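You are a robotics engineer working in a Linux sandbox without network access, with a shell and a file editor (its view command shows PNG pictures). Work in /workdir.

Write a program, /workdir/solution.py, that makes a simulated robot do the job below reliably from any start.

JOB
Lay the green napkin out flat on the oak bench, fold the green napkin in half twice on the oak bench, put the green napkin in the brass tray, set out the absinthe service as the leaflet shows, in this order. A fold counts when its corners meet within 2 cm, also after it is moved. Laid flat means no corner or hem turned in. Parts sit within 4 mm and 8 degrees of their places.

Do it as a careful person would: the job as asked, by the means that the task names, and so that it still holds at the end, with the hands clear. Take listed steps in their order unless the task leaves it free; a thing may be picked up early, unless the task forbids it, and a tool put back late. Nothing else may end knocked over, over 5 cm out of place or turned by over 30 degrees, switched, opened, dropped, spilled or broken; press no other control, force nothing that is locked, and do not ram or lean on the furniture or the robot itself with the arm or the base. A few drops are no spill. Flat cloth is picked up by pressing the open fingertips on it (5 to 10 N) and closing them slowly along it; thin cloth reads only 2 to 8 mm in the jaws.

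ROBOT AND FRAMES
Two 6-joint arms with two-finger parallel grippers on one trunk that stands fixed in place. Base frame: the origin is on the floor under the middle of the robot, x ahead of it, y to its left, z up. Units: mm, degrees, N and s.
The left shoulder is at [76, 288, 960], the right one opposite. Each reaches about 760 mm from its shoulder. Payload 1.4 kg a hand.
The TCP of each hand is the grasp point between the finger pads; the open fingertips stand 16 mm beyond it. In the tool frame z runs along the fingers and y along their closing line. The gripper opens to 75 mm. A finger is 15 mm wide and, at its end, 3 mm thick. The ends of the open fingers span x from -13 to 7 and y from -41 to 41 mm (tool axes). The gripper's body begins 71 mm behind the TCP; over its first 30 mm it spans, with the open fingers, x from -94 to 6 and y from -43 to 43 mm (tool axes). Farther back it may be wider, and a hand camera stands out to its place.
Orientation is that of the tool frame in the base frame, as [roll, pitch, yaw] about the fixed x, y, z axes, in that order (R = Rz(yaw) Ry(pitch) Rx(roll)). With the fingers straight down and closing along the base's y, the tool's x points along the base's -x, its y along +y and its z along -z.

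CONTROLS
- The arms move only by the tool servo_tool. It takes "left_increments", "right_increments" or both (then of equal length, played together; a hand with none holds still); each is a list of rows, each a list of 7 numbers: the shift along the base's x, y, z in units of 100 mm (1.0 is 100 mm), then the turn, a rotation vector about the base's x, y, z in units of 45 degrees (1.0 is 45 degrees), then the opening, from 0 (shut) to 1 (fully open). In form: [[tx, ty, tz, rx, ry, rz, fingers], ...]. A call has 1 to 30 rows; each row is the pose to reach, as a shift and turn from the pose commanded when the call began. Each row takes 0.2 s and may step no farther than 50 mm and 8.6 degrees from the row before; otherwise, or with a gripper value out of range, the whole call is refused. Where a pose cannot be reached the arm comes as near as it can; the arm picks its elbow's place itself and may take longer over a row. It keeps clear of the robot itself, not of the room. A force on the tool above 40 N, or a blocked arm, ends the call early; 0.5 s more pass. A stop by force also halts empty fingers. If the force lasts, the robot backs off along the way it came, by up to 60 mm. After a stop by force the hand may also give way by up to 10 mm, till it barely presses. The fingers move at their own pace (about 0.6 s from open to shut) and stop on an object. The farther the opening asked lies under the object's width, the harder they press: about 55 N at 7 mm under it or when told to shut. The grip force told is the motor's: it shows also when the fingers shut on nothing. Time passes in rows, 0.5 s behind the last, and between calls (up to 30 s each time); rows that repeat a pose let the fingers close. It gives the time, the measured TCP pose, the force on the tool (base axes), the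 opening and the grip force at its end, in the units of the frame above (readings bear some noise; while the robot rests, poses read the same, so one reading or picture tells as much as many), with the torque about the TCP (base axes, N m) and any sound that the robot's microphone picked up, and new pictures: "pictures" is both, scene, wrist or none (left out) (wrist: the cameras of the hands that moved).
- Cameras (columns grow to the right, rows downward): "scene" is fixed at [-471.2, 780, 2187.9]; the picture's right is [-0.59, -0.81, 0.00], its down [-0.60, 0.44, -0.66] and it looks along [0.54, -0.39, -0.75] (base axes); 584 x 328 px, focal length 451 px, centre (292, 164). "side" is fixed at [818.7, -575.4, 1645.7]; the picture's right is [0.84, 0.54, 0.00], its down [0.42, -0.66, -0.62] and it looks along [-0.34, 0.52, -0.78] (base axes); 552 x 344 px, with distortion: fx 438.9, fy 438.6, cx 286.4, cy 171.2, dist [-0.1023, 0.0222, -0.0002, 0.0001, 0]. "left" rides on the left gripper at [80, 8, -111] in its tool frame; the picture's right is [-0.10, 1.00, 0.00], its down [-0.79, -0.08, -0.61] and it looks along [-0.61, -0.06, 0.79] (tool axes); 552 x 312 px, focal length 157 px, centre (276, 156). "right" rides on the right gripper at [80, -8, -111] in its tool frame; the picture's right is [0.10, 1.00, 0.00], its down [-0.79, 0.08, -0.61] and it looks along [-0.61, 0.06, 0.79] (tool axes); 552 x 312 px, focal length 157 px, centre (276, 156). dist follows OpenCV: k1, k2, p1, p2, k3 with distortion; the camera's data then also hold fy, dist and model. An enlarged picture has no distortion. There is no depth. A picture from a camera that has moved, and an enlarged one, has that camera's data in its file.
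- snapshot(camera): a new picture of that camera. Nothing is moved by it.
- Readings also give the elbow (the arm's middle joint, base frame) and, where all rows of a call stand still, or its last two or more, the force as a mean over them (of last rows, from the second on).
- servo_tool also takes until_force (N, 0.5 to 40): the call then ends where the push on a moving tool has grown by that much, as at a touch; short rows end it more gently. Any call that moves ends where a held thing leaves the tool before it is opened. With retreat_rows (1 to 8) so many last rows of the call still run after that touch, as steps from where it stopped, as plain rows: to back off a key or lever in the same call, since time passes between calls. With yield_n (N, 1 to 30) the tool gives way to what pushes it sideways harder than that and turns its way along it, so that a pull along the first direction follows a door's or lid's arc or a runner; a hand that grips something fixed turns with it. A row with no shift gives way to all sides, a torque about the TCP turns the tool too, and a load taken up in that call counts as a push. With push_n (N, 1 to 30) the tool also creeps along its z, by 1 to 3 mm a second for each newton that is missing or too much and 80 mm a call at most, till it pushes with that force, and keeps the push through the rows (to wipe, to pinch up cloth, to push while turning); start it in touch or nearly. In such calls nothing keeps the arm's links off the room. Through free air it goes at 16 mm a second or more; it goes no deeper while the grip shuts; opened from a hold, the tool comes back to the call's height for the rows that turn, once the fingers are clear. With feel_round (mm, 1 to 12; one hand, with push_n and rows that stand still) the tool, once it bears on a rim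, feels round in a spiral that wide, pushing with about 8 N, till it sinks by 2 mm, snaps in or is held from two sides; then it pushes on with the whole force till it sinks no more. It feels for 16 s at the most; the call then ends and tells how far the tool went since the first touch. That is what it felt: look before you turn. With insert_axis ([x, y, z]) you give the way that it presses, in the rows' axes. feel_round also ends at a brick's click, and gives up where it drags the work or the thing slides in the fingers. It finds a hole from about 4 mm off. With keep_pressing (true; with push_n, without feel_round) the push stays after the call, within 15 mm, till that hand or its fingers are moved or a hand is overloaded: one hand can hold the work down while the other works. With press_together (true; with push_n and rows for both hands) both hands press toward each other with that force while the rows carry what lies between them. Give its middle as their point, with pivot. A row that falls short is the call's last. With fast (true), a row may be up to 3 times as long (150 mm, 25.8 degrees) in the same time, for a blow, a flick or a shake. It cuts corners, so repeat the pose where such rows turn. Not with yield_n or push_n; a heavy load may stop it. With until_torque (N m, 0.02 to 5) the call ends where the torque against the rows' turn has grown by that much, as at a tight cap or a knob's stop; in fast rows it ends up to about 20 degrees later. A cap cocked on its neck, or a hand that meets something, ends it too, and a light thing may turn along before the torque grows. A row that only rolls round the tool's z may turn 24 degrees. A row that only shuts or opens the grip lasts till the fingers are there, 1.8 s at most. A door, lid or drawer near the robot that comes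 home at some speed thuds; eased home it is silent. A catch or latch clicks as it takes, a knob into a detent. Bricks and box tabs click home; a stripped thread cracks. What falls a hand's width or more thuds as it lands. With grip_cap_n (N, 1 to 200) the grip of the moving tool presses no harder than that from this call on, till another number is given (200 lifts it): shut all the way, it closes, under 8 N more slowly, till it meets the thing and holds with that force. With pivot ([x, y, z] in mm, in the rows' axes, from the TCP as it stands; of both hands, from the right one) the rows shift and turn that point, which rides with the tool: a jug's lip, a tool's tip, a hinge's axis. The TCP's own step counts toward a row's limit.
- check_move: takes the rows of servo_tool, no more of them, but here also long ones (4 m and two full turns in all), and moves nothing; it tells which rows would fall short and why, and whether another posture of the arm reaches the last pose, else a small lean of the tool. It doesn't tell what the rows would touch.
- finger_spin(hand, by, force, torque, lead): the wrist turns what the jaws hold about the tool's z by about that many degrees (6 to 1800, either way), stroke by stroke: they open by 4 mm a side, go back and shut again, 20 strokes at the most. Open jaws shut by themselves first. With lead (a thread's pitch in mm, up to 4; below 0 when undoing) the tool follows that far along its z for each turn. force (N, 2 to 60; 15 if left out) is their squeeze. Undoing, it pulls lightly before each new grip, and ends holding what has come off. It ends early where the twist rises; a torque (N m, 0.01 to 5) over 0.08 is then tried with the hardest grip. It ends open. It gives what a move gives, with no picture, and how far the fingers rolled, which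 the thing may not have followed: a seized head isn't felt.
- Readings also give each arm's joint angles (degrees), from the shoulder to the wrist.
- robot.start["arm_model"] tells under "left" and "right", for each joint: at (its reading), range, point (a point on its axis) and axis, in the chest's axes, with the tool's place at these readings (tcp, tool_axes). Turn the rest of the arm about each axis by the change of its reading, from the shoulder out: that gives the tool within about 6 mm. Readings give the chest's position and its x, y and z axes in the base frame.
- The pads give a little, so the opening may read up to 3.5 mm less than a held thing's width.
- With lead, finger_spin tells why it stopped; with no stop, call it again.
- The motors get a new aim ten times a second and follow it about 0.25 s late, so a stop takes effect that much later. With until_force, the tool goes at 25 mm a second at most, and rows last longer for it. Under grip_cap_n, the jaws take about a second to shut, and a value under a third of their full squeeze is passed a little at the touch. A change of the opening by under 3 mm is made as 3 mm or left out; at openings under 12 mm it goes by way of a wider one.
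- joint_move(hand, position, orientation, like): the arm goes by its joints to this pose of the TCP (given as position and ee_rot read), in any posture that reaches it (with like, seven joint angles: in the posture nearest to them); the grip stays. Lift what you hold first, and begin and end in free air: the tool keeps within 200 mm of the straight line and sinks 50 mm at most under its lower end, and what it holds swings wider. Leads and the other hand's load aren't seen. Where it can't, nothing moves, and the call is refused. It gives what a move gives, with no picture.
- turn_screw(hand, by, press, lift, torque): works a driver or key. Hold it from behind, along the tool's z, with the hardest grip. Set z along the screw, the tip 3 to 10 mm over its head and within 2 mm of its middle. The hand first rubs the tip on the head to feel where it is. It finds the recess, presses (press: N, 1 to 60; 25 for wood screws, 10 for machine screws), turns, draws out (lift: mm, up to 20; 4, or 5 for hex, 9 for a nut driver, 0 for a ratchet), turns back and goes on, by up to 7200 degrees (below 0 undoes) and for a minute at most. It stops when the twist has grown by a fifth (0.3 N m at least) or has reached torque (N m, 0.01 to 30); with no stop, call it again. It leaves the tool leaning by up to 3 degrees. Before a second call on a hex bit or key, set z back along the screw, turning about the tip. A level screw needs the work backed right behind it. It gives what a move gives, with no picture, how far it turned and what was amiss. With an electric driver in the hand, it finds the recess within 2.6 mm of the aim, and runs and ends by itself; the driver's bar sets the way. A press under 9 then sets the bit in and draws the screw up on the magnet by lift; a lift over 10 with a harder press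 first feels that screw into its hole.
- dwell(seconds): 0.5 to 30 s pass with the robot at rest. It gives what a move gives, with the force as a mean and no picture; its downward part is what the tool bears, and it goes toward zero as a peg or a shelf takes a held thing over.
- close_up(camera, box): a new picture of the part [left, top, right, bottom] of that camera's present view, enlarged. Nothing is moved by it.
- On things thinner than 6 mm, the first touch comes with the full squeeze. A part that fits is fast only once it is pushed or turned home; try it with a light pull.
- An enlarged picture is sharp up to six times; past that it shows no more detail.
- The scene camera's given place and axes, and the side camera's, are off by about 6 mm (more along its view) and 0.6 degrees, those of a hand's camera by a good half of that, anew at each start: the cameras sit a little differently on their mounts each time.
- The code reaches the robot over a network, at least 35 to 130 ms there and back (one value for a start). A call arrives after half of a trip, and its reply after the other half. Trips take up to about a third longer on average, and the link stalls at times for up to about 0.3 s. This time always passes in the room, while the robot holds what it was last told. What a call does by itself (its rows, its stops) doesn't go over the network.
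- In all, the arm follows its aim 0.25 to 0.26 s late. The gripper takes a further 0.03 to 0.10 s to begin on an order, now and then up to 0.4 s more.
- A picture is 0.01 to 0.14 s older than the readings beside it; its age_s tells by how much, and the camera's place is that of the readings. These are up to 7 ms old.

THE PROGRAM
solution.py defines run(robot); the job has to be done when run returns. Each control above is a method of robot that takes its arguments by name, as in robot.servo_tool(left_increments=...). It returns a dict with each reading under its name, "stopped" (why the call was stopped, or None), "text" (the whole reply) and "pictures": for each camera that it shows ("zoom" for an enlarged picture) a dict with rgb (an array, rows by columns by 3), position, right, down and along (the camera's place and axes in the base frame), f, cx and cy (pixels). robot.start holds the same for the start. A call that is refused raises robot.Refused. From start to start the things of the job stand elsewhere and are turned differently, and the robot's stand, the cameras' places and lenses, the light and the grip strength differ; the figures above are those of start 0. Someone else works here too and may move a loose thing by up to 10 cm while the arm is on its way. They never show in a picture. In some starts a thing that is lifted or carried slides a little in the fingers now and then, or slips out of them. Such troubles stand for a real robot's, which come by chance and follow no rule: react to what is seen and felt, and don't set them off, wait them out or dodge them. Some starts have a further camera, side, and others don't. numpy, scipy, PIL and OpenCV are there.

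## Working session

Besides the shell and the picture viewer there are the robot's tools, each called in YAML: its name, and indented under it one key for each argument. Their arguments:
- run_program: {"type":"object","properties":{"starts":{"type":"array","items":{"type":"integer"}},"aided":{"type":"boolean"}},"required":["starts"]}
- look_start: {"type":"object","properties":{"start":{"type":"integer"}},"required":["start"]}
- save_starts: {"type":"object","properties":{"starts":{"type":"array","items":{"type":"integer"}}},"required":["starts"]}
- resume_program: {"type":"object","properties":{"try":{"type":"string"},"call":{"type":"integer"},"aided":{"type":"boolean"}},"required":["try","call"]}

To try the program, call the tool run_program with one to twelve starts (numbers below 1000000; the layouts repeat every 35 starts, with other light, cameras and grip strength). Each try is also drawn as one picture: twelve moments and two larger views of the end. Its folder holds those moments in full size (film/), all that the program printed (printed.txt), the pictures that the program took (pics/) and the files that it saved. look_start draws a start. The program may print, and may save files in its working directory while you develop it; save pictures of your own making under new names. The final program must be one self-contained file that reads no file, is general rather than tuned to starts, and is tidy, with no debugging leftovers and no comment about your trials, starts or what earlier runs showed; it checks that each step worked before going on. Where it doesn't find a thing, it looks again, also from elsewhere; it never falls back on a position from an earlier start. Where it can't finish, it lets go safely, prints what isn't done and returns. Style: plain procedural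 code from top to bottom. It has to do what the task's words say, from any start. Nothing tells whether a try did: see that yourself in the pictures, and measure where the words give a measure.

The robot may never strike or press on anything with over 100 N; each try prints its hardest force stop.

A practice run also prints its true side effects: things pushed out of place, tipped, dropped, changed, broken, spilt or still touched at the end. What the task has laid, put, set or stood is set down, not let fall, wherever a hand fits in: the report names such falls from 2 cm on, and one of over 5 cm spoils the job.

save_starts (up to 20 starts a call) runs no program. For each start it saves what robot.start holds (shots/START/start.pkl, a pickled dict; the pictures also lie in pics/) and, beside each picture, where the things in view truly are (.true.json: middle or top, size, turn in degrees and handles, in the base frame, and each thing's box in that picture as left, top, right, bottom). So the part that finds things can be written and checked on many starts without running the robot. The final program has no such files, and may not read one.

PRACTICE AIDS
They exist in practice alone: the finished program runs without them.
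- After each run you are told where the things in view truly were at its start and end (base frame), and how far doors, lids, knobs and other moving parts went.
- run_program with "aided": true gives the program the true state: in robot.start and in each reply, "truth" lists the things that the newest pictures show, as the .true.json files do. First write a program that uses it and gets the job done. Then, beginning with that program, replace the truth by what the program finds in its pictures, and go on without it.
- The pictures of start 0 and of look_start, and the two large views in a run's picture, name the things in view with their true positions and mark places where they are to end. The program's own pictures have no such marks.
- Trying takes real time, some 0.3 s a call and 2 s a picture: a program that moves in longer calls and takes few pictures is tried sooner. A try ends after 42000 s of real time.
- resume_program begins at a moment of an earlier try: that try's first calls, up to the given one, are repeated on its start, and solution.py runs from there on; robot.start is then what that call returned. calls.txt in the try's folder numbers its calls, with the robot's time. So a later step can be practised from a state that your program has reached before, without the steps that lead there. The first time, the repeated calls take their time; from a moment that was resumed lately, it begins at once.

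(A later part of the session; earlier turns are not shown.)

```bash
cd /workdir/dev; cat src/15_plan.py src/20_cam.py
```

```text
# ---------------------------------------------------------------- finding ways

def strain(hand, place, axes, alone=False):
    """What it costs to hold this pose: nothing in an easy posture with room all round."""
    poses = {hand: (place, axes)} if alone else {hand: (place, axes), other_hand(hand): ARM[other_hand(hand)]["aim"]}
    return 3 * max(0, 54 - joints(hand, place, axes)[2]) + 20 * max(0, 5 - leeway(hand, place, axes)) + 4 * max(0, 5 - clearance(poses))


def resting(hand):
    """A pose out of the other arm's way."""
    return np.array([330.0, 330 * SIDE[hand], 1010]), pointing(0, 14)


def reaching(hand, place, yaw):
    """Downward tool axes that close across `yaw` as far as the wrist turns, leant out just enough for an easy posture."""
    out = heading(place - SHOULDER[hand])
    for lean in range(0, 85, 2):
        axes = pointing(out + np.clip(wrap(yaw - out), -108, 108), lean, out)
        q = joints(hand, place, axes)
        if q[2] > 55 + max(0, 20 - lean) / 2 and q[3] < 80:
            break
    return axes


def easiest(wishes, start):
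    """Poses at the wished places, turned away from the wished axes only as far as reach and room demand, and their cost."""
    def poses(spins):
        return {hand: (place, turn(spin) @ axes) for (hand, (place, axes)), spin in zip(wishes.items(), spins.reshape(-1, 3))}

    def faults(spins):
        both = {**{hand: ARM[hand]["aim"] for hand in SIDE}, **poses(spins)}
        q = np.array([joints(hand, *both[hand]) - ARM[hand]["offset"] for hand in wishes])
        tight = np.maximum(0, np.maximum(RANGE[:, 0] + [6, 6, 34, 6, 6, 6] - q, q - RANGE[:, 1] + 6))
        return np.r_[(spins.reshape(-1, 3) / [14, 14, 7]).ravel(), tight.ravel(), max(0, 16 - clearance(both)) / 1.5]

    first = np.concatenate([turn_of(start[hand][1] @ axes.T) for hand, (_, axes) in wishes.items()])
    fit = least_squares(faults, first + 0.01, x_scale=10, ftol=0.002, max_nfev=25)
    return poses(fit.x), fit.cost


def yaw_of(hand, pose=None):
    q = joints(hand, *(pose or ARM[hand]["aim"]))
    return -SIDE[hand] * (q[0] - q[5])


def raised(hand, pose, height):
    place = at_height(pose[0], max(height, pose[0][2]))
    return place, pose[1] if strain(hand, place, pose[1], alone=True) == 0 else reaching(hand, place, yaw_of(hand, pose))


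def arc(hand, start, end, shares):
    """Poses on the joint-wise way between two poses, the tool kept as high as the lower of them."""
    first, last = joints(hand, *start), joints(hand, *end)
    places, axes = forward(hand, first + np.outer(shares, last - first))
    places[:, 2] = np.maximum(places[:, 2], min(start[0][2], end[0][2]))
    return list(zip(places, axes))


def swing(goals, grip=None, **options):
    """Takes the hands together, joint-wise, to their poses."""
    count = 1
    for hand, goal in goals.items():
        places, axes = map(np.array, zip(*arc(hand, ARM[hand]["aim"], goal, np.linspace(0, 1, 9))))
        count = max(count, 1 + int(8 * max(length(np.diff(places, axis=0)).max() / 42,
                                           length(turn_of(axes[1:] @ axes[:-1].transpose(0, 2, 1))).max() / 7.6)))
    return follow({hand: arc(hand, ARM[hand]["aim"], goal, np.arange(1, count + 1) / count) for hand, goal in goals.items()}, grip, **options)


def room_on_way(legs):
    """The least clearance on a row of swings."""
    poses, room = {hand: ARM[hand]["aim"] for hand in SIDE}, np.inf
    for leg in legs:
        ways = [arc(hand, poses[hand], leg.get(hand, poses[hand]), np.linspace(0.08, 1, 12)) for hand in SIDE]
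        room = min(room, *(clearance(dict(zip(SIDE, pair))) for pair in zip(*ways)))
        poses.update(leg)
    return room


def travel(goals, grip=None):
    """Takes the hands to their poses by the first of some ways that keeps clear of everything."""
    now = {hand: ARM[hand]["aim"] for hand in SIDE}
    enough = min(15, clearance(now) - 2, clearance({**now, **goals}) - 2)
    up, over = ({hand: raised(hand, poses[hand], 950) for hand in goals} for poses in (now, goals))
    ways = [[goals], [up, goals], [over, goals], [up, over, goals]]
    for hand in goals:
        ways += [[up, {hand: resting(hand)}, over, goals], [up, {hand: over[hand]}, over, goals]]
    ways.append([up, {hand: resting(hand) for hand in goals}, over, goals])
    best = None
    for legs in ways:
        room = room_on_way(legs)
        if best is None or room > best[0]:
            best = room, legs
        if room >= enough:
            break
    print('   travel', len(best[1]), round(best[0])) if len(best[1]) > 1 or best[0] < 0 else None
    for leg in best[1]:
        reply = swing(leg, grip)
    return reply


def glide(poses, step=35, **options):
    """Takes the hands together along straight lines to their poses."""
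    count = max(len(line(ARM[hand]["aim"], pose, step)) for hand, pose in poses.items())
    return follow({hand: line(ARM[hand]["aim"], pose, step, count) for hand, pose in poses.items()}, **options)


def shift(ways, step=35, **options):
    return glide({hand: (ARM[hand]["aim"][0] + way, ARM[hand]["aim"][1]) for hand, way in ways.items()}, step, **options)


def raise_by(hands, height, step=35, **options):
    return shift({hand: height * Z for hand in hands}, step, **options)


def viewpoint(hand, target, bearing, slant, distance, alone=False):
    """The easiest pose from which a hand's camera sees the target from that side, clear of its fingers, and its cost."""
    ray = -(np.sin(np.radians(slant)) * along(bearing) + np.cos(np.radians(slant)) * Z)
    base = turn(slant * along(bearing + 90)) @ pointing()
    best = None
    for roll in range(0, 360, 20):
        for ahead in (0, 10):
            axes = turn(roll * ray) @ base @ turn(ahead * Y)
            pose = target - distance * ray - axes @ ARM[hand]["mount"][0], axes
            cost = strain(hand, *pose, alone) + length(joints(hand, *pose) - joints(hand, *ARM[hand]["aim"])) / 30
            if best is None or cost < best[1]:
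                best = pose, cost
    return best


def stand_back(*hands, grip=FULL_OPENING):
    travel({hand: resting(hand) for hand in hands}, grip)


def inspect(hand, points, count=3, slant=25, distance=300, first=None):
    """Enlarged pictures of these points from sides that lie as far apart as the arm can reach."""
    target = (np.min(points, axis=0) + np.max(points, axis=0)) / 2
    home = heading(SHOULDER[hand] - target) if first is None else first
    options = {side: viewpoint(hand, target, home + side, slant, distance) for side in range(-100, 101, 25)}
    limit = max(30, sorted(cost for _, cost in options.values())[count - 1])
    sides = [side for side, (_, cost) in options.items() if cost <= limit]
    views = []
    for k in np.linspace(0, len(sides) - 1, count).round().astype(int) if count > 1 else [np.argmin(np.abs(sides))]:
        travel({hand: options[sides[k]][0]}, FULL_OPENING)
        views.append(look(hand, points))
    return views


def square_round(middle, half):
    return np.array([at_height(middle, BENCH) + (x, y, 0) for x in (-half, half) for y in (-half, half)])
# ---------------------------------------------------------------- cameras

def camera_axes(picture):
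    return turn(turn_of(np.stack([picture["right"], picture["down"], picture["along"]], 1)))


def camera_pose(hand, q, mount_error):
    place, axes = forward(hand, q)
    shift, spin = ARM[hand]["mount"]
    return place + (axes @ (shift + mount_error[..., :3])[..., None])[..., 0], axes @ turn(mount_error[..., 3:]) @ spin


def view_of(hand, picture):
    """A picture of a hand's camera, taken at rest, with its true pose."""
    arm, other = ARM[hand], other_hand(hand)
    return update_view(dict(hand=hand, q=true_joints(hand) - arm["offset"], play=np.zeros(6), rgb=picture["rgb"], f=picture["f"],
                            opening=arm["opening"], centre=np.array([picture["cx"], picture["cy"]]) - 0.5, other=balls(other, *tool(other))))


def look(hand, points=None):
    """A picture from a hand, enlarged to just show these points if some are given."""
    robot = JOB["robot"]
    if points is None:
        return view_of(hand, robot.snapshot(camera=hand)["pictures"][hand])
    f, size = ARM[hand]["lens"]
    place, axes = camera_pose(hand, true_joints(hand), ARM[hand]["mount_error"])
    pixels = project(dict(place=place, axes=axes, f=f, centre=size / 2), points)
    half = np.clip(np.ptp(pixels, axis=0) / 2, size / 12, size / 2)
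    middle = np.clip((pixels.min(0) + pixels.max(0)) / 2, half, size - half)
    return view_of(hand, robot.close_up(camera=hand, box=[*(middle - half).tolist(), *(middle + half).tolist()])["pictures"]["zoom"])


def project(view, points):
    local = (np.asarray(points, float) - view["place"]) @ view["axes"]
    return view["centre"] + view["f"] * local[..., :2] / np.maximum(local[..., 2:], 1.0)


def rays(view, pixels):
    flat = (np.asarray(pixels, float) - view["centre"]) / view["f"]
    return unit(np.concatenate([flat, np.ones_like(flat[..., :1])], -1)) @ view["axes"].T


def on_level(view, pixels, z):
    """Where the rays of these pixels meet the level z."""
    ray = rays(view, pixels)
    return view["place"] + ray * (z - view["place"][2]) / np.minimum(ray[..., 2:], -1e-3)


def sample(image, pixels, outside=0):
    """The image's values at pixel places, of any shape."""
    flat = np.clip(pixels, -10, 4000).reshape(-1, 2).astype(np.float32)
    padded = np.concatenate([flat, np.zeros((-len(flat) % 512, 2), np.float32)]).reshape(-1, 512, 2)
    values = cv2.remap(image, padded, None, cv2.INTER_LINEAR, borderValue=(outside,) * 4)
    return values.reshape(-1, *image.shape[2:])[:len(flat)].reshape(*pixels.shape[:-1], *image.shape[2:])


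def hidden(view):
    """The mask of the pixels that the camera's own gripper or the other arm covers."""
    place, axes = view["tool"]
    mask = np.zeros(view["rgb"].shape[:2], np.uint8)
    half = view["opening"] / 2
    solids = [[(x, y, z) for x in (-96, 8) for y in (-50, 50) for z in (-60, -112)],
              [(x, y, z) for x in (-80, -8) for y in (-36, 36) for z in (-100, -160)]]
    for side in (-1, 1):
        solids.append([(x, side * (half + y), z) for xs, ys, z in (((-16, 10), (-3, 6), 19), ((-90, 8), (-3, 30), -55), ((-90, 8), (-3, 30), -72))
                       for x in xs for y in ys])
    for solid in solids:
        pixels = np.clip(project(view, place + np.array(solid, float) @ axes.T), -3000, 3000)
        cv2.fillConvexPoly(mask, cv2.convexHull(pixels.round().astype(np.int32)), 1)
    for ball in view.get("other", []):
        ray = ball[:3] - view["place"]
        if ray @ view["axes"][:, 2] > ball[3]:
            rim = ball[:3] + 1.1 * ball[3] * unit(np.cross(ray, along(np.arange(0, 360, 30)) @ view["axes"].T))
            cv2.fillConvexPoly(mask, np.clip(project(view, rim), -3000, 3000).round().astype(np.int32), 1)
    return mask > 0


# ---------------------------------------------------------------- calibration

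CALIBRATION_POSES = [(12, 24, 78, 78, 60, 31), (10, 2, 105, 62, 58, 25), (-7, -7, 97, 81, 58, -30), (10, 24, 87, 45, 60, -95),
                     (-9, -7, 83, 80, 60, -110), (28, -34, 108, 63, 89, -99), (42, -13, 132, 52, 118, -98), (30, 24, 82, 76, 115, -60),
                     (38, 3, 101, 60, 120, 29), (28, 40, 62, 70, 115, 45), (-15, 35, 70, 80, 60, 108), (9, -9, 125, 40, 70, 72)]


def level_grid(low, high, cell, z):
    """Points of a level, indexed [x, y]."""
    x, y = np.meshgrid(np.arange(low[0], high[0], cell), np.arange(low[1], high[1], cell), indexing="ij")
    return np.stack([x, y, np.full_like(x, z)], -1)


def seen(view, points):
    """Which of these points lie in the picture, and not behind the hand."""
    if "clear" not in view:
        view["clear"] = (~hidden(view)).astype(np.uint8) * 255
    return (sample(view["clear"], project(view, points)) > 250) & ((points - view["place"]) @ view["axes"][:, 2] > 10)


def blur(image, sigma, weight=None):
    if weight is None:
        return cv2.GaussianBlur(image.astype(np.float32), (0, 0), sigma)
    total = np.maximum(blur(weight, sigma), 1e-4)
    if image.ndim == 3:
        weight, total = weight[..., None], total[..., None]
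    return blur(image * weight, sigma) / total


def grain(view, grid):
    """The bench as seen from straight above with only its fine pattern left, and where that holds."""
    colour = sample(view["rgb"].astype(np.float32), project(view, grid))
    valid = seen(view, grid) & (length(grid - view["place"]) < 2.6 * (view["place"][2] - BENCH))
    light = np.log(colour.sum(2) + 30)
    fine = blur(light, 0.9, valid) - blur(light, 6, valid)
    return fine / np.sqrt(blur(fine ** 2, 8, valid) + 0.006 ** 2) * valid, ndimage.binary_erosion(valid, iterations=5)


def match_features(views, grid):
    """Points that two views share, found from far off: the views' numbers and the points in each."""
    sift, found, pairs = cv2.SIFT_create(nfeatures=1500, contrastThreshold=0.03, edgeThreshold=20), [], []
    for view in views:
        fine, valid = grain(view, grid)
        image = np.clip(128 + 45 * fine, 0, 255).astype(np.uint8)
        points = list({point.pt: point for point in sift.detect(image, valid.astype(np.uint8)) if point.size > 3}.values())
        for point in points:
            point.angle = 0
        points, marks = sift.compute(image, points)
        found.append((sample(grid.astype(np.float32), np.array([point.pt for point in points])), np.sqrt(marks / marks.sum(1, keepdims=True)))
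                     if len(points) > 1 else None)
    for i, j in zip(*np.triu_indices(len(views), 1)):
        if found[i] is None or found[j] is None:
            continue
        likeness = found[i][1] @ found[j][1].T * (cdist(found[i][0], found[j][0]) < 110)
        best = likeness.argmax(1)
        second, top = np.partition(likeness, -2, axis=1)[:, -2:].T
        good = (1 - top < 0.7 * (1 - second)) & (top > 0.85) & (likeness.argmax(0)[best] == np.arange(len(best)))
        one, other = found[i][0][good], found[j][0][best[good]]
        if len(one) >= 10:
            _, agree = cv2.estimateAffine2D(one[:, :2].copy(), other[:, :2].copy(), ransacReprojThreshold=5)
            if agree is not None and agree.sum() >= 8:
                pairs += [(i, j, *a, *b) for a, b in zip(one[agree[:, 0] > 0], other[agree[:, 0] > 0])]
    return np.array(pairs).reshape(-1, 8)


def pose_equations(views, points, sightings, noise, relief):
    """The normal equations for small shifts and turns of the views, and how the points follow their solution.

    A sighting is a point's number, a view's number, the place at which it was seen and a 2 x 2 weight.
    Most points lie within `relief` of the bench.
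    """
    point, shot, seen_at, weights = sightings
    place = np.array([view["place"] for view in views])[shot]

    def misses(change):
        ray, start = (seen_at - place) @ turn(change[3:]).T, place + change[:3]
        return np.einsum("nij,nj->ni", weights, (start + ray / ray[:, 2:] * (points[point, 2:] - start[:, 2:]) - points[point])[:, :2])

    miss, share = misses(np.zeros(6)), min(0.6, 60 / len(point) ** 0.5)
    trust = share * noise / (noise ** 2 + (miss ** 2).sum(1))[:, None, None]
    by_view = np.stack([(misses(change) - miss) / 0.01 for change in 0.01 * np.eye(6)] + [miss], 2) * trust
    slant = (seen_at - place)[:, :2] / (seen_at - place)[:, 2:]
    by_point = weights @ np.concatenate([np.tile(-np.eye(2), (len(point), 1, 1)), slant[:, :, None]], 2) * trust
    own, mixed = np.tile(1e-6 * np.eye(3), (len(points), 1, 1)), by_point.transpose(0, 2, 1) @ by_view
    np.add.at(own, point, by_point.transpose(0, 2, 1) @ by_point)
    shared, normal = np.zeros((len(points), 3, 6 * len(views) + 1)), np.zeros((6 * len(views) + 1,) * 2)
    for k in range(len(views)):
        columns, mine = np.r_[6 * k:6 * k + 6, -1], shot == k
        normal[np.ix_(columns, columns)] += np.einsum("nij,nik->jk", by_view[mine], by_view[mine])
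        shared[np.ix_(point[mine], range(3), columns)] += mixed[mine]
    height = points[:, 2] - BENCH
    pull = (share * relief / (relief ** 2 + height ** 2)) ** 2
    own[:, 2, 2] += pull
    shared[:, 2, -1] += pull * height
    following = np.linalg.inv(own) @ shared
    return (normal - shared.reshape(-1, len(normal)).T @ following.reshape(-1, len(normal)))[:-1], following, length(miss)


def fit_arms(views, points, sight, noise, relief):
    """One step of fitting joint offsets, camera mounts and the points to the sightings. Returns their misses."""
    normal, following, misses = pose_equations(views, points, sight, noise, relief)
    effect = np.zeros((6 * len(views), 24 + 6 * len(views)))
    for k, view in enumerate(views):
        arm, first = ARM[view["hand"]], 12 * list(SIDE).index(view["hand"])
        places, axes = camera_pose(view["hand"], view["q"] + view["play"] + arm["offset"] + 0.01 * np.eye(12, 6),
                                   arm["mount_error"] + 0.01 * np.eye(12, 6, -6))
        slope = np.c_[places - view["place"], turn_of(axes @ view["axes"].T)].T / 0.01
        effect[6 * k:6 * k + 6, np.r_[first:first + 12, 24 + 6 * k:30 + 6 * k]] = np.c_[slope, slope[:, :6]]
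    x = np.concatenate([np.r_[ARM[hand]["offset"], ARM[hand]["mount_error"]] for hand in SIDE] + [view["play"] for view in views])
    spread = np.r_[np.tile([1.0] * 3 + [2.0] * 3 + [3.0] * 3 + [0.25] * 3, 2), [0.05] * 6 * len(views)]
    step = -np.linalg.solve(effect.T @ normal[:, :-1] @ effect + np.diag(spread ** -2), effect.T @ normal[:, -1] + x / spread ** 2)
    points -= np.clip(following @ np.r_[effect @ step, 1], -4 * noise, 4 * noise)
    parts = (x + step).reshape(-1, 6)
    for k, hand in enumerate(SIDE):
        ARM[hand]["offset"], ARM[hand]["mount_error"] = parts[2 * k:2 * k + 2]
    for view, view["play"] in zip(views, parts[4:]):
        update_view(view)
    return misses


def match_patches(views, points, cell, size=17):
    """Sightings of the level patches round these points: where each view shows the pattern that they have in common."""
    square = level_grid([-cell * (size - 1) / 2] * 2, [cell * size / 2] * 2, cell, 0)
    patches, valid = np.zeros((len(views), len(points), size, size), np.float32), np.zeros((len(views), len(points)), bool)
    for k, view in enumerate(views):
        near = length(points - view["place"]) < 2.3 * (view["place"][2] - BENCH)
        valid[k] = near & seen(view, points[:, None, None] + 1.3 * square[::size // 2, ::size // 2]).all((1, 2))
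        light, coarse = np.log(view["rgb"].sum(2) + 30.0), cell * view["f"] / (view["place"][2] - BENCH)
        fine = blur(light, 0.5 * coarse) - blur(light, 3.5 * coarse, view["clear"] / 255)
        if valid[k].any():
            patches[k, valid[k]] = sample(fine, project(view, points[valid[k], None, None] + square))
    patches -= patches.mean((2, 3), keepdims=True)
    patches /= patches.std((2, 3), keepdims=True) + 0.002
    common = patches.sum(0) / np.maximum(valid.sum(0), 1)[:, None, None]
    shot, point = np.nonzero(valid & (valid.sum(0) > 3))
    own, others = patches[shot, point], common[point] + (common[point] - patches[shot, point]) / (valid.sum(0)[point, None, None] - 1)
    own_slope, slope = (np.stack(np.gradient(part, cell, axis=(1, 2)), 1).reshape(len(point), 2, -1) for part in (own, others))
    strength, axes = np.linalg.eigh((lambda m: m + m.transpose(0, 2, 1))(own_slope @ slope.transpose(0, 2, 1)) / 2 / size ** 2)
    strength, change = np.maximum(strength, 1e-6), (common[point] - own).reshape(len(point), -1)
    shift = np.einsum("nij,nj->ni", axes, np.einsum("nji,njk,nk->ni", axes, slope, change) / size ** 2 / (strength + 0.002 / cell ** 2))
    left_over = (change - np.einsum("ni,nik->nk", shift, slope)).var(1)
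    good = (left_over < 0.45) & (length(shift) < 2.5 * cell)
    weights = np.sqrt(strength / (strength + (0.1 * left_over[:, None] + 0.01) / cell ** 2))[:, :, None] * axes.transpose(0, 2, 1)
    return point[good], shot[good], (points[point] + np.c_[shift, 0 * point])[good], weights[good]


def fit_calibration(views):
    """Returns the share of the sightings of the bench that agree within a millimetre."""
    grid = level_grid((130, -520), (950, 760), 2.0, BENCH)
    for noises in ([30, 20, 12, 8, 5, 3, 3], [5, 3, 2]):
        pairs = match_features(views, grid)
        pairs = pairs[::1 + len(pairs) // 3000]
        if len(pairs) < 40:
            return 0
        points, shots = (pairs[:, 2:5] + pairs[:, 5:]) / 2, pairs[:, :2].T.ravel().astype(int)
        pixels = np.array([project(views[k], point) for k, point in zip(shots, np.r_[pairs[:, 2:5], pairs[:, 5:]])])
        for noise in noises:
            seen_at = np.zeros((len(shots), 3))
            for k, view in enumerate(views):
                seen_at[shots == k] = on_level(view, pixels[shots == k], BENCH)
            fit_arms(views, points, (np.tile(np.arange(len(pairs)), 2), shots, seen_at, np.tile(np.eye(2), (len(shots), 1, 1))), noise, 20)
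    points = grid[::15, ::15].reshape(-1, 3).copy()
    for cell in (4, 4, 3, 3, 2, 2, 2, 1.5, 1.5, 1.5):
        misses = fit_arms(views, points, match_patches(views, points, cell), cell / 3, cell / 2)
    return (misses < 1).mean()


def update_view(view):
    """Gives a view the pose that the present calibration tells."""
    arm = ARM[view["hand"]]
    q = view["q"] + view["play"] + arm["offset"]
    view["tool"], (view["place"], view["axes"]) = forward(view["hand"], q), camera_pose(view["hand"], q, arm["mount_error"])
    return view


def calibrate():
    """Looks round with both hands and finds how their true poses differ from the readings."""
    views = []
    for right, left in zip(CALIBRATION_POSES, np.roll(CALIBRATION_POSES, -6, axis=0)):
        swing({"right": forward("right", right), "left": forward("left", left)}, grip=FULL_OPENING)
        views += [look(hand) for hand in SIDE]
    fit = fit_calibration(views)
    for hand in SIDE:
        ARM[hand]["aim"] = tool(hand)
    return views, fit
```

```bash
cd /workdir/dev; cat src/25_see_cloth.py src/30_cloth.py src/35_fold.py
```

```text
# ---------------------------------------------------------------- seeing cloth

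NAPKIN = 370.0


def greenness(view):
    colour = blur(view["rgb"], 0.7) + 6
    return np.log(colour[..., 1] / colour[..., 0])


def signed_distance(mask):
    inside, outside = (cv2.distanceTransform(part.astype(np.uint8), cv2.DIST_L2, 5) for part in (mask, ~mask))
    return np.where(mask, inside - 0.5, 0.5 - outside)


def outline(views, low=(150, -260), high=(800, 560)):
    """The napkin's outline on the bench, a point to a millimetre, counter-clockwise, and how far the views disagree there.

    Where an edge lies flat they agree; where it is not seen twice the disagreement counts as large.
    """
    grid = level_grid(low, high, 1.0, BENCH + 1)
    green = np.array([ndimage.binary_fill_holes(sample(greenness(view), project(view, grid)) > JOB["bench hue"] + 0.33) for view in views])
    visible = np.array([seen(view, grid) for view in views])
    mask = ndimage.binary_opening((green | ~visible).all(0) & visible.any(0), iterations=2)
    contours, _ = cv2.findContours(mask.astype(np.uint8), cv2.RETR_EXTERNAL, cv2.CHAIN_APPROX_NONE)
    if not contours or max(map(cv2.contourArea, contours)) < 1500:
        return None
    cells = max(contours, key=cv2.contourArea)[:, 0, ::-1]
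    cells = cells[::-1] if cv2.contourArea(cells.astype(np.int32), True) < 0 else cells
    points = ndimage.gaussian_filter1d(grid[tuple(cells.T)], 1.5, axis=0, mode="wrap")
    beyond = np.array([signed_distance(g | ~v)[tuple(cells.T)] for g, v in zip(green, visible)])
    counts = np.array([signed_distance(v)[tuple(cells.T)] for v in visible]) > beyond + 2
    gaps = np.where(counts.sum(0) > 1, np.where(counts, beyond, 0).max(0), 30)
    way = np.r_[0, np.cumsum(length(np.diff(points, axis=0)))]
    table = np.stack([np.interp(np.arange(way[-1]), way, column) for column in np.c_[points, gaps].T], 1)
    return table[:, :3], table[:, 3]


def area(points):
    return cv2.contourArea(points[:, :2].astype(np.float32))


def fit_line(points):
    """The middle of these points, their direction from first to last, and how far they stray from that line."""
    middle = points.mean(0)
    way = np.linalg.svd(points - middle, full_matrices=False)[2][0]
    return middle, way * np.sign(way @ (points[-1] - points[0])), np.cross(way, points - middle)[:, 2].std()


def crossing(one, other):
    (a, u), (b, v) = one[:2], other[:2]
    return a + u * np.cross(b - a, v)[2] / np.cross(u, v)[2]


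def flat_corners(shape):
    """The right-angled corners of an outline, the flattest first.

    Each has its tip, the heading of its bisector, the lengths for which its hems run straight and flat, and a fault that is small for a true corner.
    """
    points, gaps = shape
    count = len(points)
    before, after = unit(points - np.roll(points, 25, 0)), unit(np.roll(points, -25, 0) - points)
    bend = np.degrees(np.arctan2(np.cross(before, after)[:, 2], (before * after).sum(1)))
    corners = []
    for k in np.nonzero((bend > 45) & (bend == ndimage.maximum_filter1d(bend, 51, mode="wrap")))[0]:
        sides = [(k + way * np.arange(min(300, count // 2))) % count for way in (1, -1)]
        lines = [fit_line(points[side[10:60]]) for side in sides]
        angle = np.degrees(np.arccos(lines[0][1] @ lines[1][1]))
        if not 50 < angle < 130:
            continue
        tip = crossing(*lines)
        runs = [np.argmax(np.r_[(abs(np.cross(line[1], points[side] - line[0])[:, 2]) > 4 + 0.08 * np.arange(len(side)))[20:] | (gaps[side] > 12)[20:], True]) + 20
                for side, line in zip(sides, lines)]
        raised = [np.median(gaps[side[:60]]) for side in sides]
        fault = abs(angle - 90) / 8 + max(raised) / 2.5 + (lines[0][2] + lines[1][2]) / 2 + length(points[k] - tip) / 8 + max(0, 80 - min(runs)) / 20
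        corners.append(dict(tip=tip, inward=heading(lines[0][1] + lines[1][1]), runs=runs, fault=fault, angle=angle, raised=raised))
    return sorted(corners, key=lambda corner: corner["fault"])


def four_corners(shape):
    """The corners of an outline that is nearly a rectangle, counter-clockwise."""
    box = cv2.boxPoints(cv2.minAreaRect(shape[0][:, :2].astype(np.float32)))
    tips = [corner["tip"] for corner in flat_corners(shape)]
    corners = np.array([at_height(point, BENCH + 1) for point in (box if cv2.contourArea(box, True) > 0 else box[::-1])])
    return np.array([min([tip for tip in tips if length(tip - corner) < 35] or [corner], key=lambda tip: length(tip - corner)) for corner in corners])


def edge_distance(view, point, way, asides, near, far):
    """How far from a point the cloth's straight edge lies that way, judged on lines so far to its left; NaN if it is not seen."""
    steps = np.arange(near, far, 0.5)
    points = at_height(point, BENCH + 1) + np.asarray(asides)[:, None, None] * np.cross(Z, way) + steps[:, None] * way
    green, visible = sample(greenness(view), project(view, points)) > JOB["bench hue"] + 0.33, seen(view, points)
    edges = ndimage.binary_erosion(visible, np.ones((1, 9)))[:, 1:] & green[:, :-1] & ~ndimage.binary_closing(green, np.ones((1, 7)))[:, 1:]
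    found = edges.any(1)
    if found.sum() < 4:
        return np.nan
    return theilslopes(steps[edges.argmax(1)][found], np.asarray(asides)[found], method="joint")[1]


# ---------------------------------------------------------------- handling cloth

def stances(plans):
    """Tool axes for each hand, with level fingertips, and their cost.

    A plan is the place on the bench, the headings allowed for the closing line, the best one first, the least lean,
    and a place that the hand is to get to later with the turn about the upright that it will have made there.
    """
    options = {}
    for hand, (place, lines, least, later, spin) in plans.items():
        choices = [(touching(place, axes, 0), axes, abs(lean) / 2 + abs(wrap(line - lines[0], 180)))
                   for line in lines for quarter in (90, -90) for lean in range(-42, 43, 6) if abs(lean) >= least
                   for axes in [pointing(line + quarter, lean)]]
        costs = np.array([cost + strain(hand, *pose, alone=len(plans) > 1) + max(0, abs(yaw_of(hand, pose) + spin - heading(later - SHOULDER[hand])) - 105)
                          for *pose, cost in choices])
        best = np.argsort(costs)[:30]
        options[hand] = [choices[k][1] for k in best], costs[best], np.array([balls(hand, *choices[k][:2]) for k in best])
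    if len(options) == 1:
        return {hand: axes[0] for hand, (axes, _, _) in options.items()}, min(costs)
    (one, one_cost, a), (other, other_cost, b) = options.values()
    a, b = a[:, None, :, None], b[None, :, None]
    room = (length(a[..., :3] - b[..., :3]) - a[..., 3] - b[..., 3]).min((2, 3))
    costs = one_cost[:, None] + other_cost + 3 * np.maximum(0, 15 - room)
    i, j = np.unravel_index(costs.argmin(), costs.shape)
    return dict(zip(options, (one[i], other[j]))), costs[i, j]


def touching(place, axes, opening):
    """The tool's place at which its fingertips, their middle over `place`, meet the bench."""
    tips = np.array([[x, y, 16] for x in (-9, 5) for y in (-opening / 2, opening / 2)]) @ axes.T
    return at_height(place - tips[tips[:, 2] < tips[:, 2].min() + 4].mean(0) * [1, 1, 0], BENCH - tips[:, 2].min())


def set_down(poses, force):
    """Lowers the fingertips from over these poses onto the bench, anew where they land aside, and presses them on it."""
    aims, astray = {hand: place for hand, (place, _) in poses.items()}, list(poses)
    for _ in range(3):
        glide({hand: (aims[hand] + 15 * Z, poses[hand][1]) for hand in astray}, free=False)
        raise_by(astray, -12, 5, free=False)
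        misses = {hand: (tool(hand)[0] - poses[hand][0]) * [1, 1, 0] for hand in astray}
        print('   land', misses)
        astray = [hand for hand, miss in misses.items() if abs(miss @ poses[hand][1][:, 1]) > 2]
        if not astray:
            break
        for hand in astray:
            aims[hand] = aims[hand] - 0.7 * misses[hand]
    raise_by(poses, -3, push=-force * Z, free=False)


def work_fingers(ways, opening):
    """Slowly opens or shuts the pressed fingers, while each hand goes its way along the bench. The last 13 mm go in one step."""
    goals = {hand: (ARM[hand]["aim"][0] + way, ARM[hand]["aim"][1]) for hand, way in ways.items()}
    for _ in range(3):
        count = 1 + int(max(abs(ARM[hand]["opening"] - opening) for hand in ways) / 5)
        paths = {hand: [joints(hand, *pose) for pose in line(ARM[hand]["aim"], goals[hand], 35, count)] for hand in ways}
        grips = {hand: np.linspace(ARM[hand]["grip"], opening, count + 1)[1:] for hand in ways}
        reply = send({hand: orders_for(hand, path) for hand, path in paths.items()},
                     {hand: np.where(grip < 13, 13 * (opening > 0), grip) for hand, grip in grips.items()})
        if not reply["stopped"]:
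            break
    for hand in ways:
        ARM[hand]["aim"] = goals[hand]


def gather(poses, force):
    """Presses the open fingertips on the cloth at these poses, draws it up between them, and grips it once they are off the bench."""
    set_down(poses, force)
    work_fingers({hand: 0 * Z for hand in poses}, 15)
    raise_by(poses, 2, push=0 * Z, free=False)
    raise_by(poses, 2, free=False)
    for cap in (6, 20, 200):
        set_fingers(list(poses), 0, grip_cap_n=cap)
    raise_by(poses, 8, free=False)


def pinch(grips, width=50, force=2.5):
    """Pinches up the cloth with one hand or both. A grip is the place between the open fingertips and the tool's axes."""
    poses = {hand: (touching(place, axes, width), axes) for hand, (place, axes) in grips.items()}
    travel({hand: (place + 100 * Z, axes) for hand, (place, axes) in poses.items()}, grip=width)
    for extra in (0, 2):
        gather(poses, force + extra)
        poses = {hand: pose for hand, pose in poses.items() if not holds(hand)}
        if not poses:
            break
        set_fingers(list(poses), width)
    raise_by(grips, 20, free=False)
    return not poses


def fingertips(hand):
    place, axes = tool(hand)
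    return place + axes @ [-2, 0, 16]


def span():
    return length(tool("left")[0] - tool("right")[0])


def holds(hand):
    return 0.5 < ARM[hand]["opening"] < 20 and JOB["reply"][hand + "_gripper_force"] > 20


def course(start, stops):
    """The hands' poses on the way through stops, each giving every hand a place and the axes wished for, and the highest cost on it."""
    wished, poses, worst = start, [start], 0
    for stop in stops:
        count = max(1 + int(max(length(stop[hand][0] - wished[hand][0]) / 80, length(turn_of(stop[hand][1] @ wished[hand][1].T)) / 30)) for hand in stop)
        for wishes in zip(*(line(wished[hand], stop[hand], 0, count) for hand in stop)):
            found, cost = easiest(dict(zip(stop, wishes)), poses[-1])
            poses, worst = poses + [found], max(worst, cost)
        wished = stop
    return poses, worst


def carry(stops, step=30):
    """Takes the hands together through stops, each giving every hand a place and the axes wished for."""
    poses, cost = course({hand: ARM[hand]["aim"] for hand in stops[0]}, stops)
    print('   carry cost', round(cost, 1))
    paths = {hand: [] for hand in stops[0]}
    for start, end in zip(poses, poses[1:]):
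        count = max(len(line(start[hand], end[hand], step)) for hand in paths)
        for hand in paths:
            paths[hand] += line(start[hand], end[hand], step, count)
    return follow(paths, free=False)


def facing(hand, way):
    """Upright axes at which the finger on the side of the cloth's body stands towards this heading, as far as the wrist turns."""
    return pointing(np.clip(yaw_of(hand) + wrap(way - 90 * ARM[hand]["inner"] - yaw_of(hand)), -120, 120))


def pair(x, z, apart, way=90):
    """A stop for both hands side by side over the lane, the cloth's body turned so far from straight ahead towards the other hand."""
    return {hand: (np.array([x, JOB["lane"] + side * apart / 2, z]), facing(hand, -side * way)) for hand, side in SIDE.items()}


def stretch(x, z, apart, most=500):
    """Draws the hands apart till the cloth is taut between them. Returns its length there."""
    for apart in np.arange(apart + 25, most + 25, 25):
        carry([pair(x, z, apart, 70)])
        print('   stretch', round(apart), round(span()), ARM['left']['opening'], ARM['right']['opening'])
        if apart - span() > 10:
            break
    return span()


def take_corners(corners, along_hem=None):
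    """Pinches the cloth a little inside flat corners, so that their tips are not creased. Tells whether all are held."""
    spots, plans = {}, {}
    for hand, corner in corners.items():
        if along_hem:
            inward = corner["inward"] + 45 * np.sign(wrap(-90 * SIDE[hand] - corner["inward"]))
            spots[hand] = corner["tip"] + 46 * along(inward) + 17 * along(2 * corner["inward"] - inward), inward
        else:
            spots[hand] = corner["tip"] + 44 * along(corner["inward"]), corner["inward"]
        place, inward = spots[hand]
        plans[hand] = place, inward + np.array([0, -10, 10]), 0, np.array([400, JOB["lane"] + 150 * SIDE[hand], 0]), wrap(-45 * SIDE[hand] - inward)
    axes, cost = stances(plans)
    print('   take', round(cost), *[desc(h, at_height(spots[h][0], 751), axes[h]) for h in axes])
    for hand, (place, inward) in spots.items():
        ARM[hand]["inner"] = np.sign(axes[hand][:, 1] @ along(inward))
    return pinch({hand: (place, axes[hand]) for hand, (place, _) in spots.items()})


def let_go(places, width=66):
    """Sets the held cloth down at these places and strokes the pinched ridges out flat with the opening fingers."""
    inward = {hand: heading(ARM[hand]["inner"] * ARM[hand]["aim"][1][:, 1]) for hand in places}
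    poses = {}
    for hand, place in places.items():
        options = [pointing(inward[hand] - 90 * ARM[hand]["inner"] + spin, lean) for spin in (0, -15, 15, -30, 30) for lean in range(-36, 37, 6)]
        axes = min(options, key=lambda axes: strain(hand, at_height(place, BENCH + 16), axes) + length(turn_of(axes @ ARM[hand]["aim"][1].T)) / 2)
        poses[hand] = touching(place, axes, 0), axes
    glide({hand: (place + 22 * Z, axes) for hand, (place, axes) in poses.items()}, 20, free=False)
    set_down(poses, 4)
    work_fingers({hand: -ARM[hand]["inner"] * axes[:, 1] * width / 2 for hand, (_, axes) in poses.items()}, width)
    raise_by(places, 2, push=0 * Z, free=False)
    raise_by(places, 90)


def survey(middle, half=200):
    """The napkin's outline, each quarter of this square seen from two sides."""
    views = []
    for hand, side in SIDE.items():
        stand_back(other_hand(hand))
        for ahead in (-1, 1) if half > 170 else (0,):
            views += inspect(hand, square_round(middle + np.array([ahead, side, 0]) * half / 2 * abs(ahead), half * (1 - 0.35 * abs(ahead))), 2, 25, 350)
    return outline(views)


# ---------------------------------------------------------------- folding

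def crease_ends(corners, crease, inside):
    """The spots for both hands, a little inside the middles of the two edges that a crease of about this heading joins."""
    middles = (corners + np.roll(corners, 1, 0)) / 2
    first = np.argmax((middles - corners.mean(0)) @ along(crease) / length(middles - corners.mean(0)))
    way = unit(middles[first] - middles[first - 2])
    return {"left": middles[first] - inside["left"] * way, "right": middles[first - 2] + inside["right"] * way}


def plan_fold(spots, width, lean, middle, crease, back):
    """The axes for the pinches of a fold, the stops of the hands after them, and the cost.

    The cloth is pinched at `spots`, hung up, and laid with its middle at `middle`, its crease along the heading `crease`
    and its free edges towards `back` (1 for the far side, -1 for the near one).
    """
    across, start = spots["left"] - spots["right"], (spots["left"] + spots["right"]) / 2
    width += 22
    hanging, swivel, trail = (NAPKIN - width) / 2, wrap(crease - heading(across)), back * along(crease - 90)
    end = middle - trail * (NAPKIN / 4 - width / 2)
    axes, cost = stances({hand: (spots[hand], [heading(across) + 90], lean[hand], end + side * length(across) / 2 * along(crease), swivel)
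                          for hand, side in SIDE.items()})
    stops = [{hand: (at_height(place + side * length(across) / 2 * along(crease + (share - 1) * swivel), BENCH + 16 + height),
                     turn(tilt * np.cross(trail, Z)) @ turn(share * swivel * Z) @ axes[hand]) for hand, side in SIDE.items()}
             for place, height, share, tilt in [(start, hanging + 45, 0, 0), (end + 1.15 * hanging * trail, hanging + 35, 1, 0),
                                                (end + 0.9 * hanging * trail, hanging - 20, 1, 10), (end + 0.1 * hanging * trail, 20, 1, 30), (end, 12, 1, 30)]]
    return axes, stops, cost


def centred(hand, spot, inward, inside):
    """The spot, put right by what this hand's camera shows: midway between the cloth's ends and so far inside its edge."""
    view, ahead, asides = look(hand), np.cross(Z, inward), np.arange(40, 130, 4)
    reach = [edge_distance(view, spot, way * ahead, -way * asides, 100, 240) for way in (1, -1)]
    edge = edge_distance(view, spot, -inward, np.r_[-asides, asides], -25, 50)
    print('   centred', hand, np.round(reach, 1), round(edge, 1))
    return spot + np.nan_to_num(reach[0] - reach[1]) / 2 * ahead + np.nan_to_num(inside - edge) * inward


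def sharpen(hand, place, axes):
    """Presses a crease flat round this place on it."""
    for opening in (14, 44, 74):
        pose = touching(place, axes, opening), axes
        glide({hand: (pose[0] + 30 * Z, axes)}, grip=opening)
        glide({hand: (pose[0] + 2 * Z, axes)}, 6, free=False)
        raise_by([hand], -2, push=-8 * Z, free=False)
        raise_by([hand], 2, push=0 * Z, free=False)
        raise_by([hand], 28, free=False)


def fold(corners, line, layers, middle, crease, back):
    """Folds the cloth by lifting it on its middle line of about that heading and laying it over. Tells whether both hands had hold of it."""
    inside, width, force = dict(left=16, right=16), (44, 50)[layers - 1], (5, 9)[layers - 1]
    spots = crease_ends(corners, line, inside)
    axes, stops, cost = plan_fold(spots, width, dict(left=0, right=0), middle, crease, back)
    print('   fold', round(cost), *[desc(h, at_height(spots[h], 751), axes[h]) for h in axes])
    across = unit(spots["left"] - spots["right"])
    travel({hand: (touching(spots[hand], axes[hand], width) + 70 * Z, axes[hand]) for hand in SIDE}, grip=width)
    spots = {hand: centred(hand, spots[hand], -side * across, inside[hand]) for hand, side in SIDE.items()}
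    if layers == 2:
        sharpen("right", spots["right"] - 9 * across, axes["right"]); look('right', near('right', 60)); nap('sharp')
        glide({"right": (touching(spots["right"], axes["right"], width) + 70 * Z, axes["right"])}, grip=width); mark('sharp')
        spots = {hand: centred(hand, spots[hand], -side * across, inside[hand]) for hand, side in SIDE.items()}
    t0 = nap('before')
    for opening in (33, width):
        set_fingers(list(SIDE), opening)
        gather({hand: (touching(spots[hand], axes[hand], opening), axes[hand]) for hand in SIDE}, force)
        t = nap('pinched'); mark('pinched'); print('   moved', ((t - t0) @ np.cross(across, Z)).round(), [ARM[h]['opening'] for h in SIDE])
        for h in SIDE: look(h, near(h, 50))
    if not all(map(holds, SIDE)):
        return False
    carry(stops[:2], 20); nap('hang'); mark('hang')
    carry(stops[2:], 20); nap('down'); mark('down')
    shift({hand: 6 * Z for hand in SIDE}, grip=54, free=False)
    shift({hand: 35 * Z - 40 * back * along(crease - 90) for hand in SIDE}, 12, free=False)
    raise_by(SIDE, 80)
    return True
```

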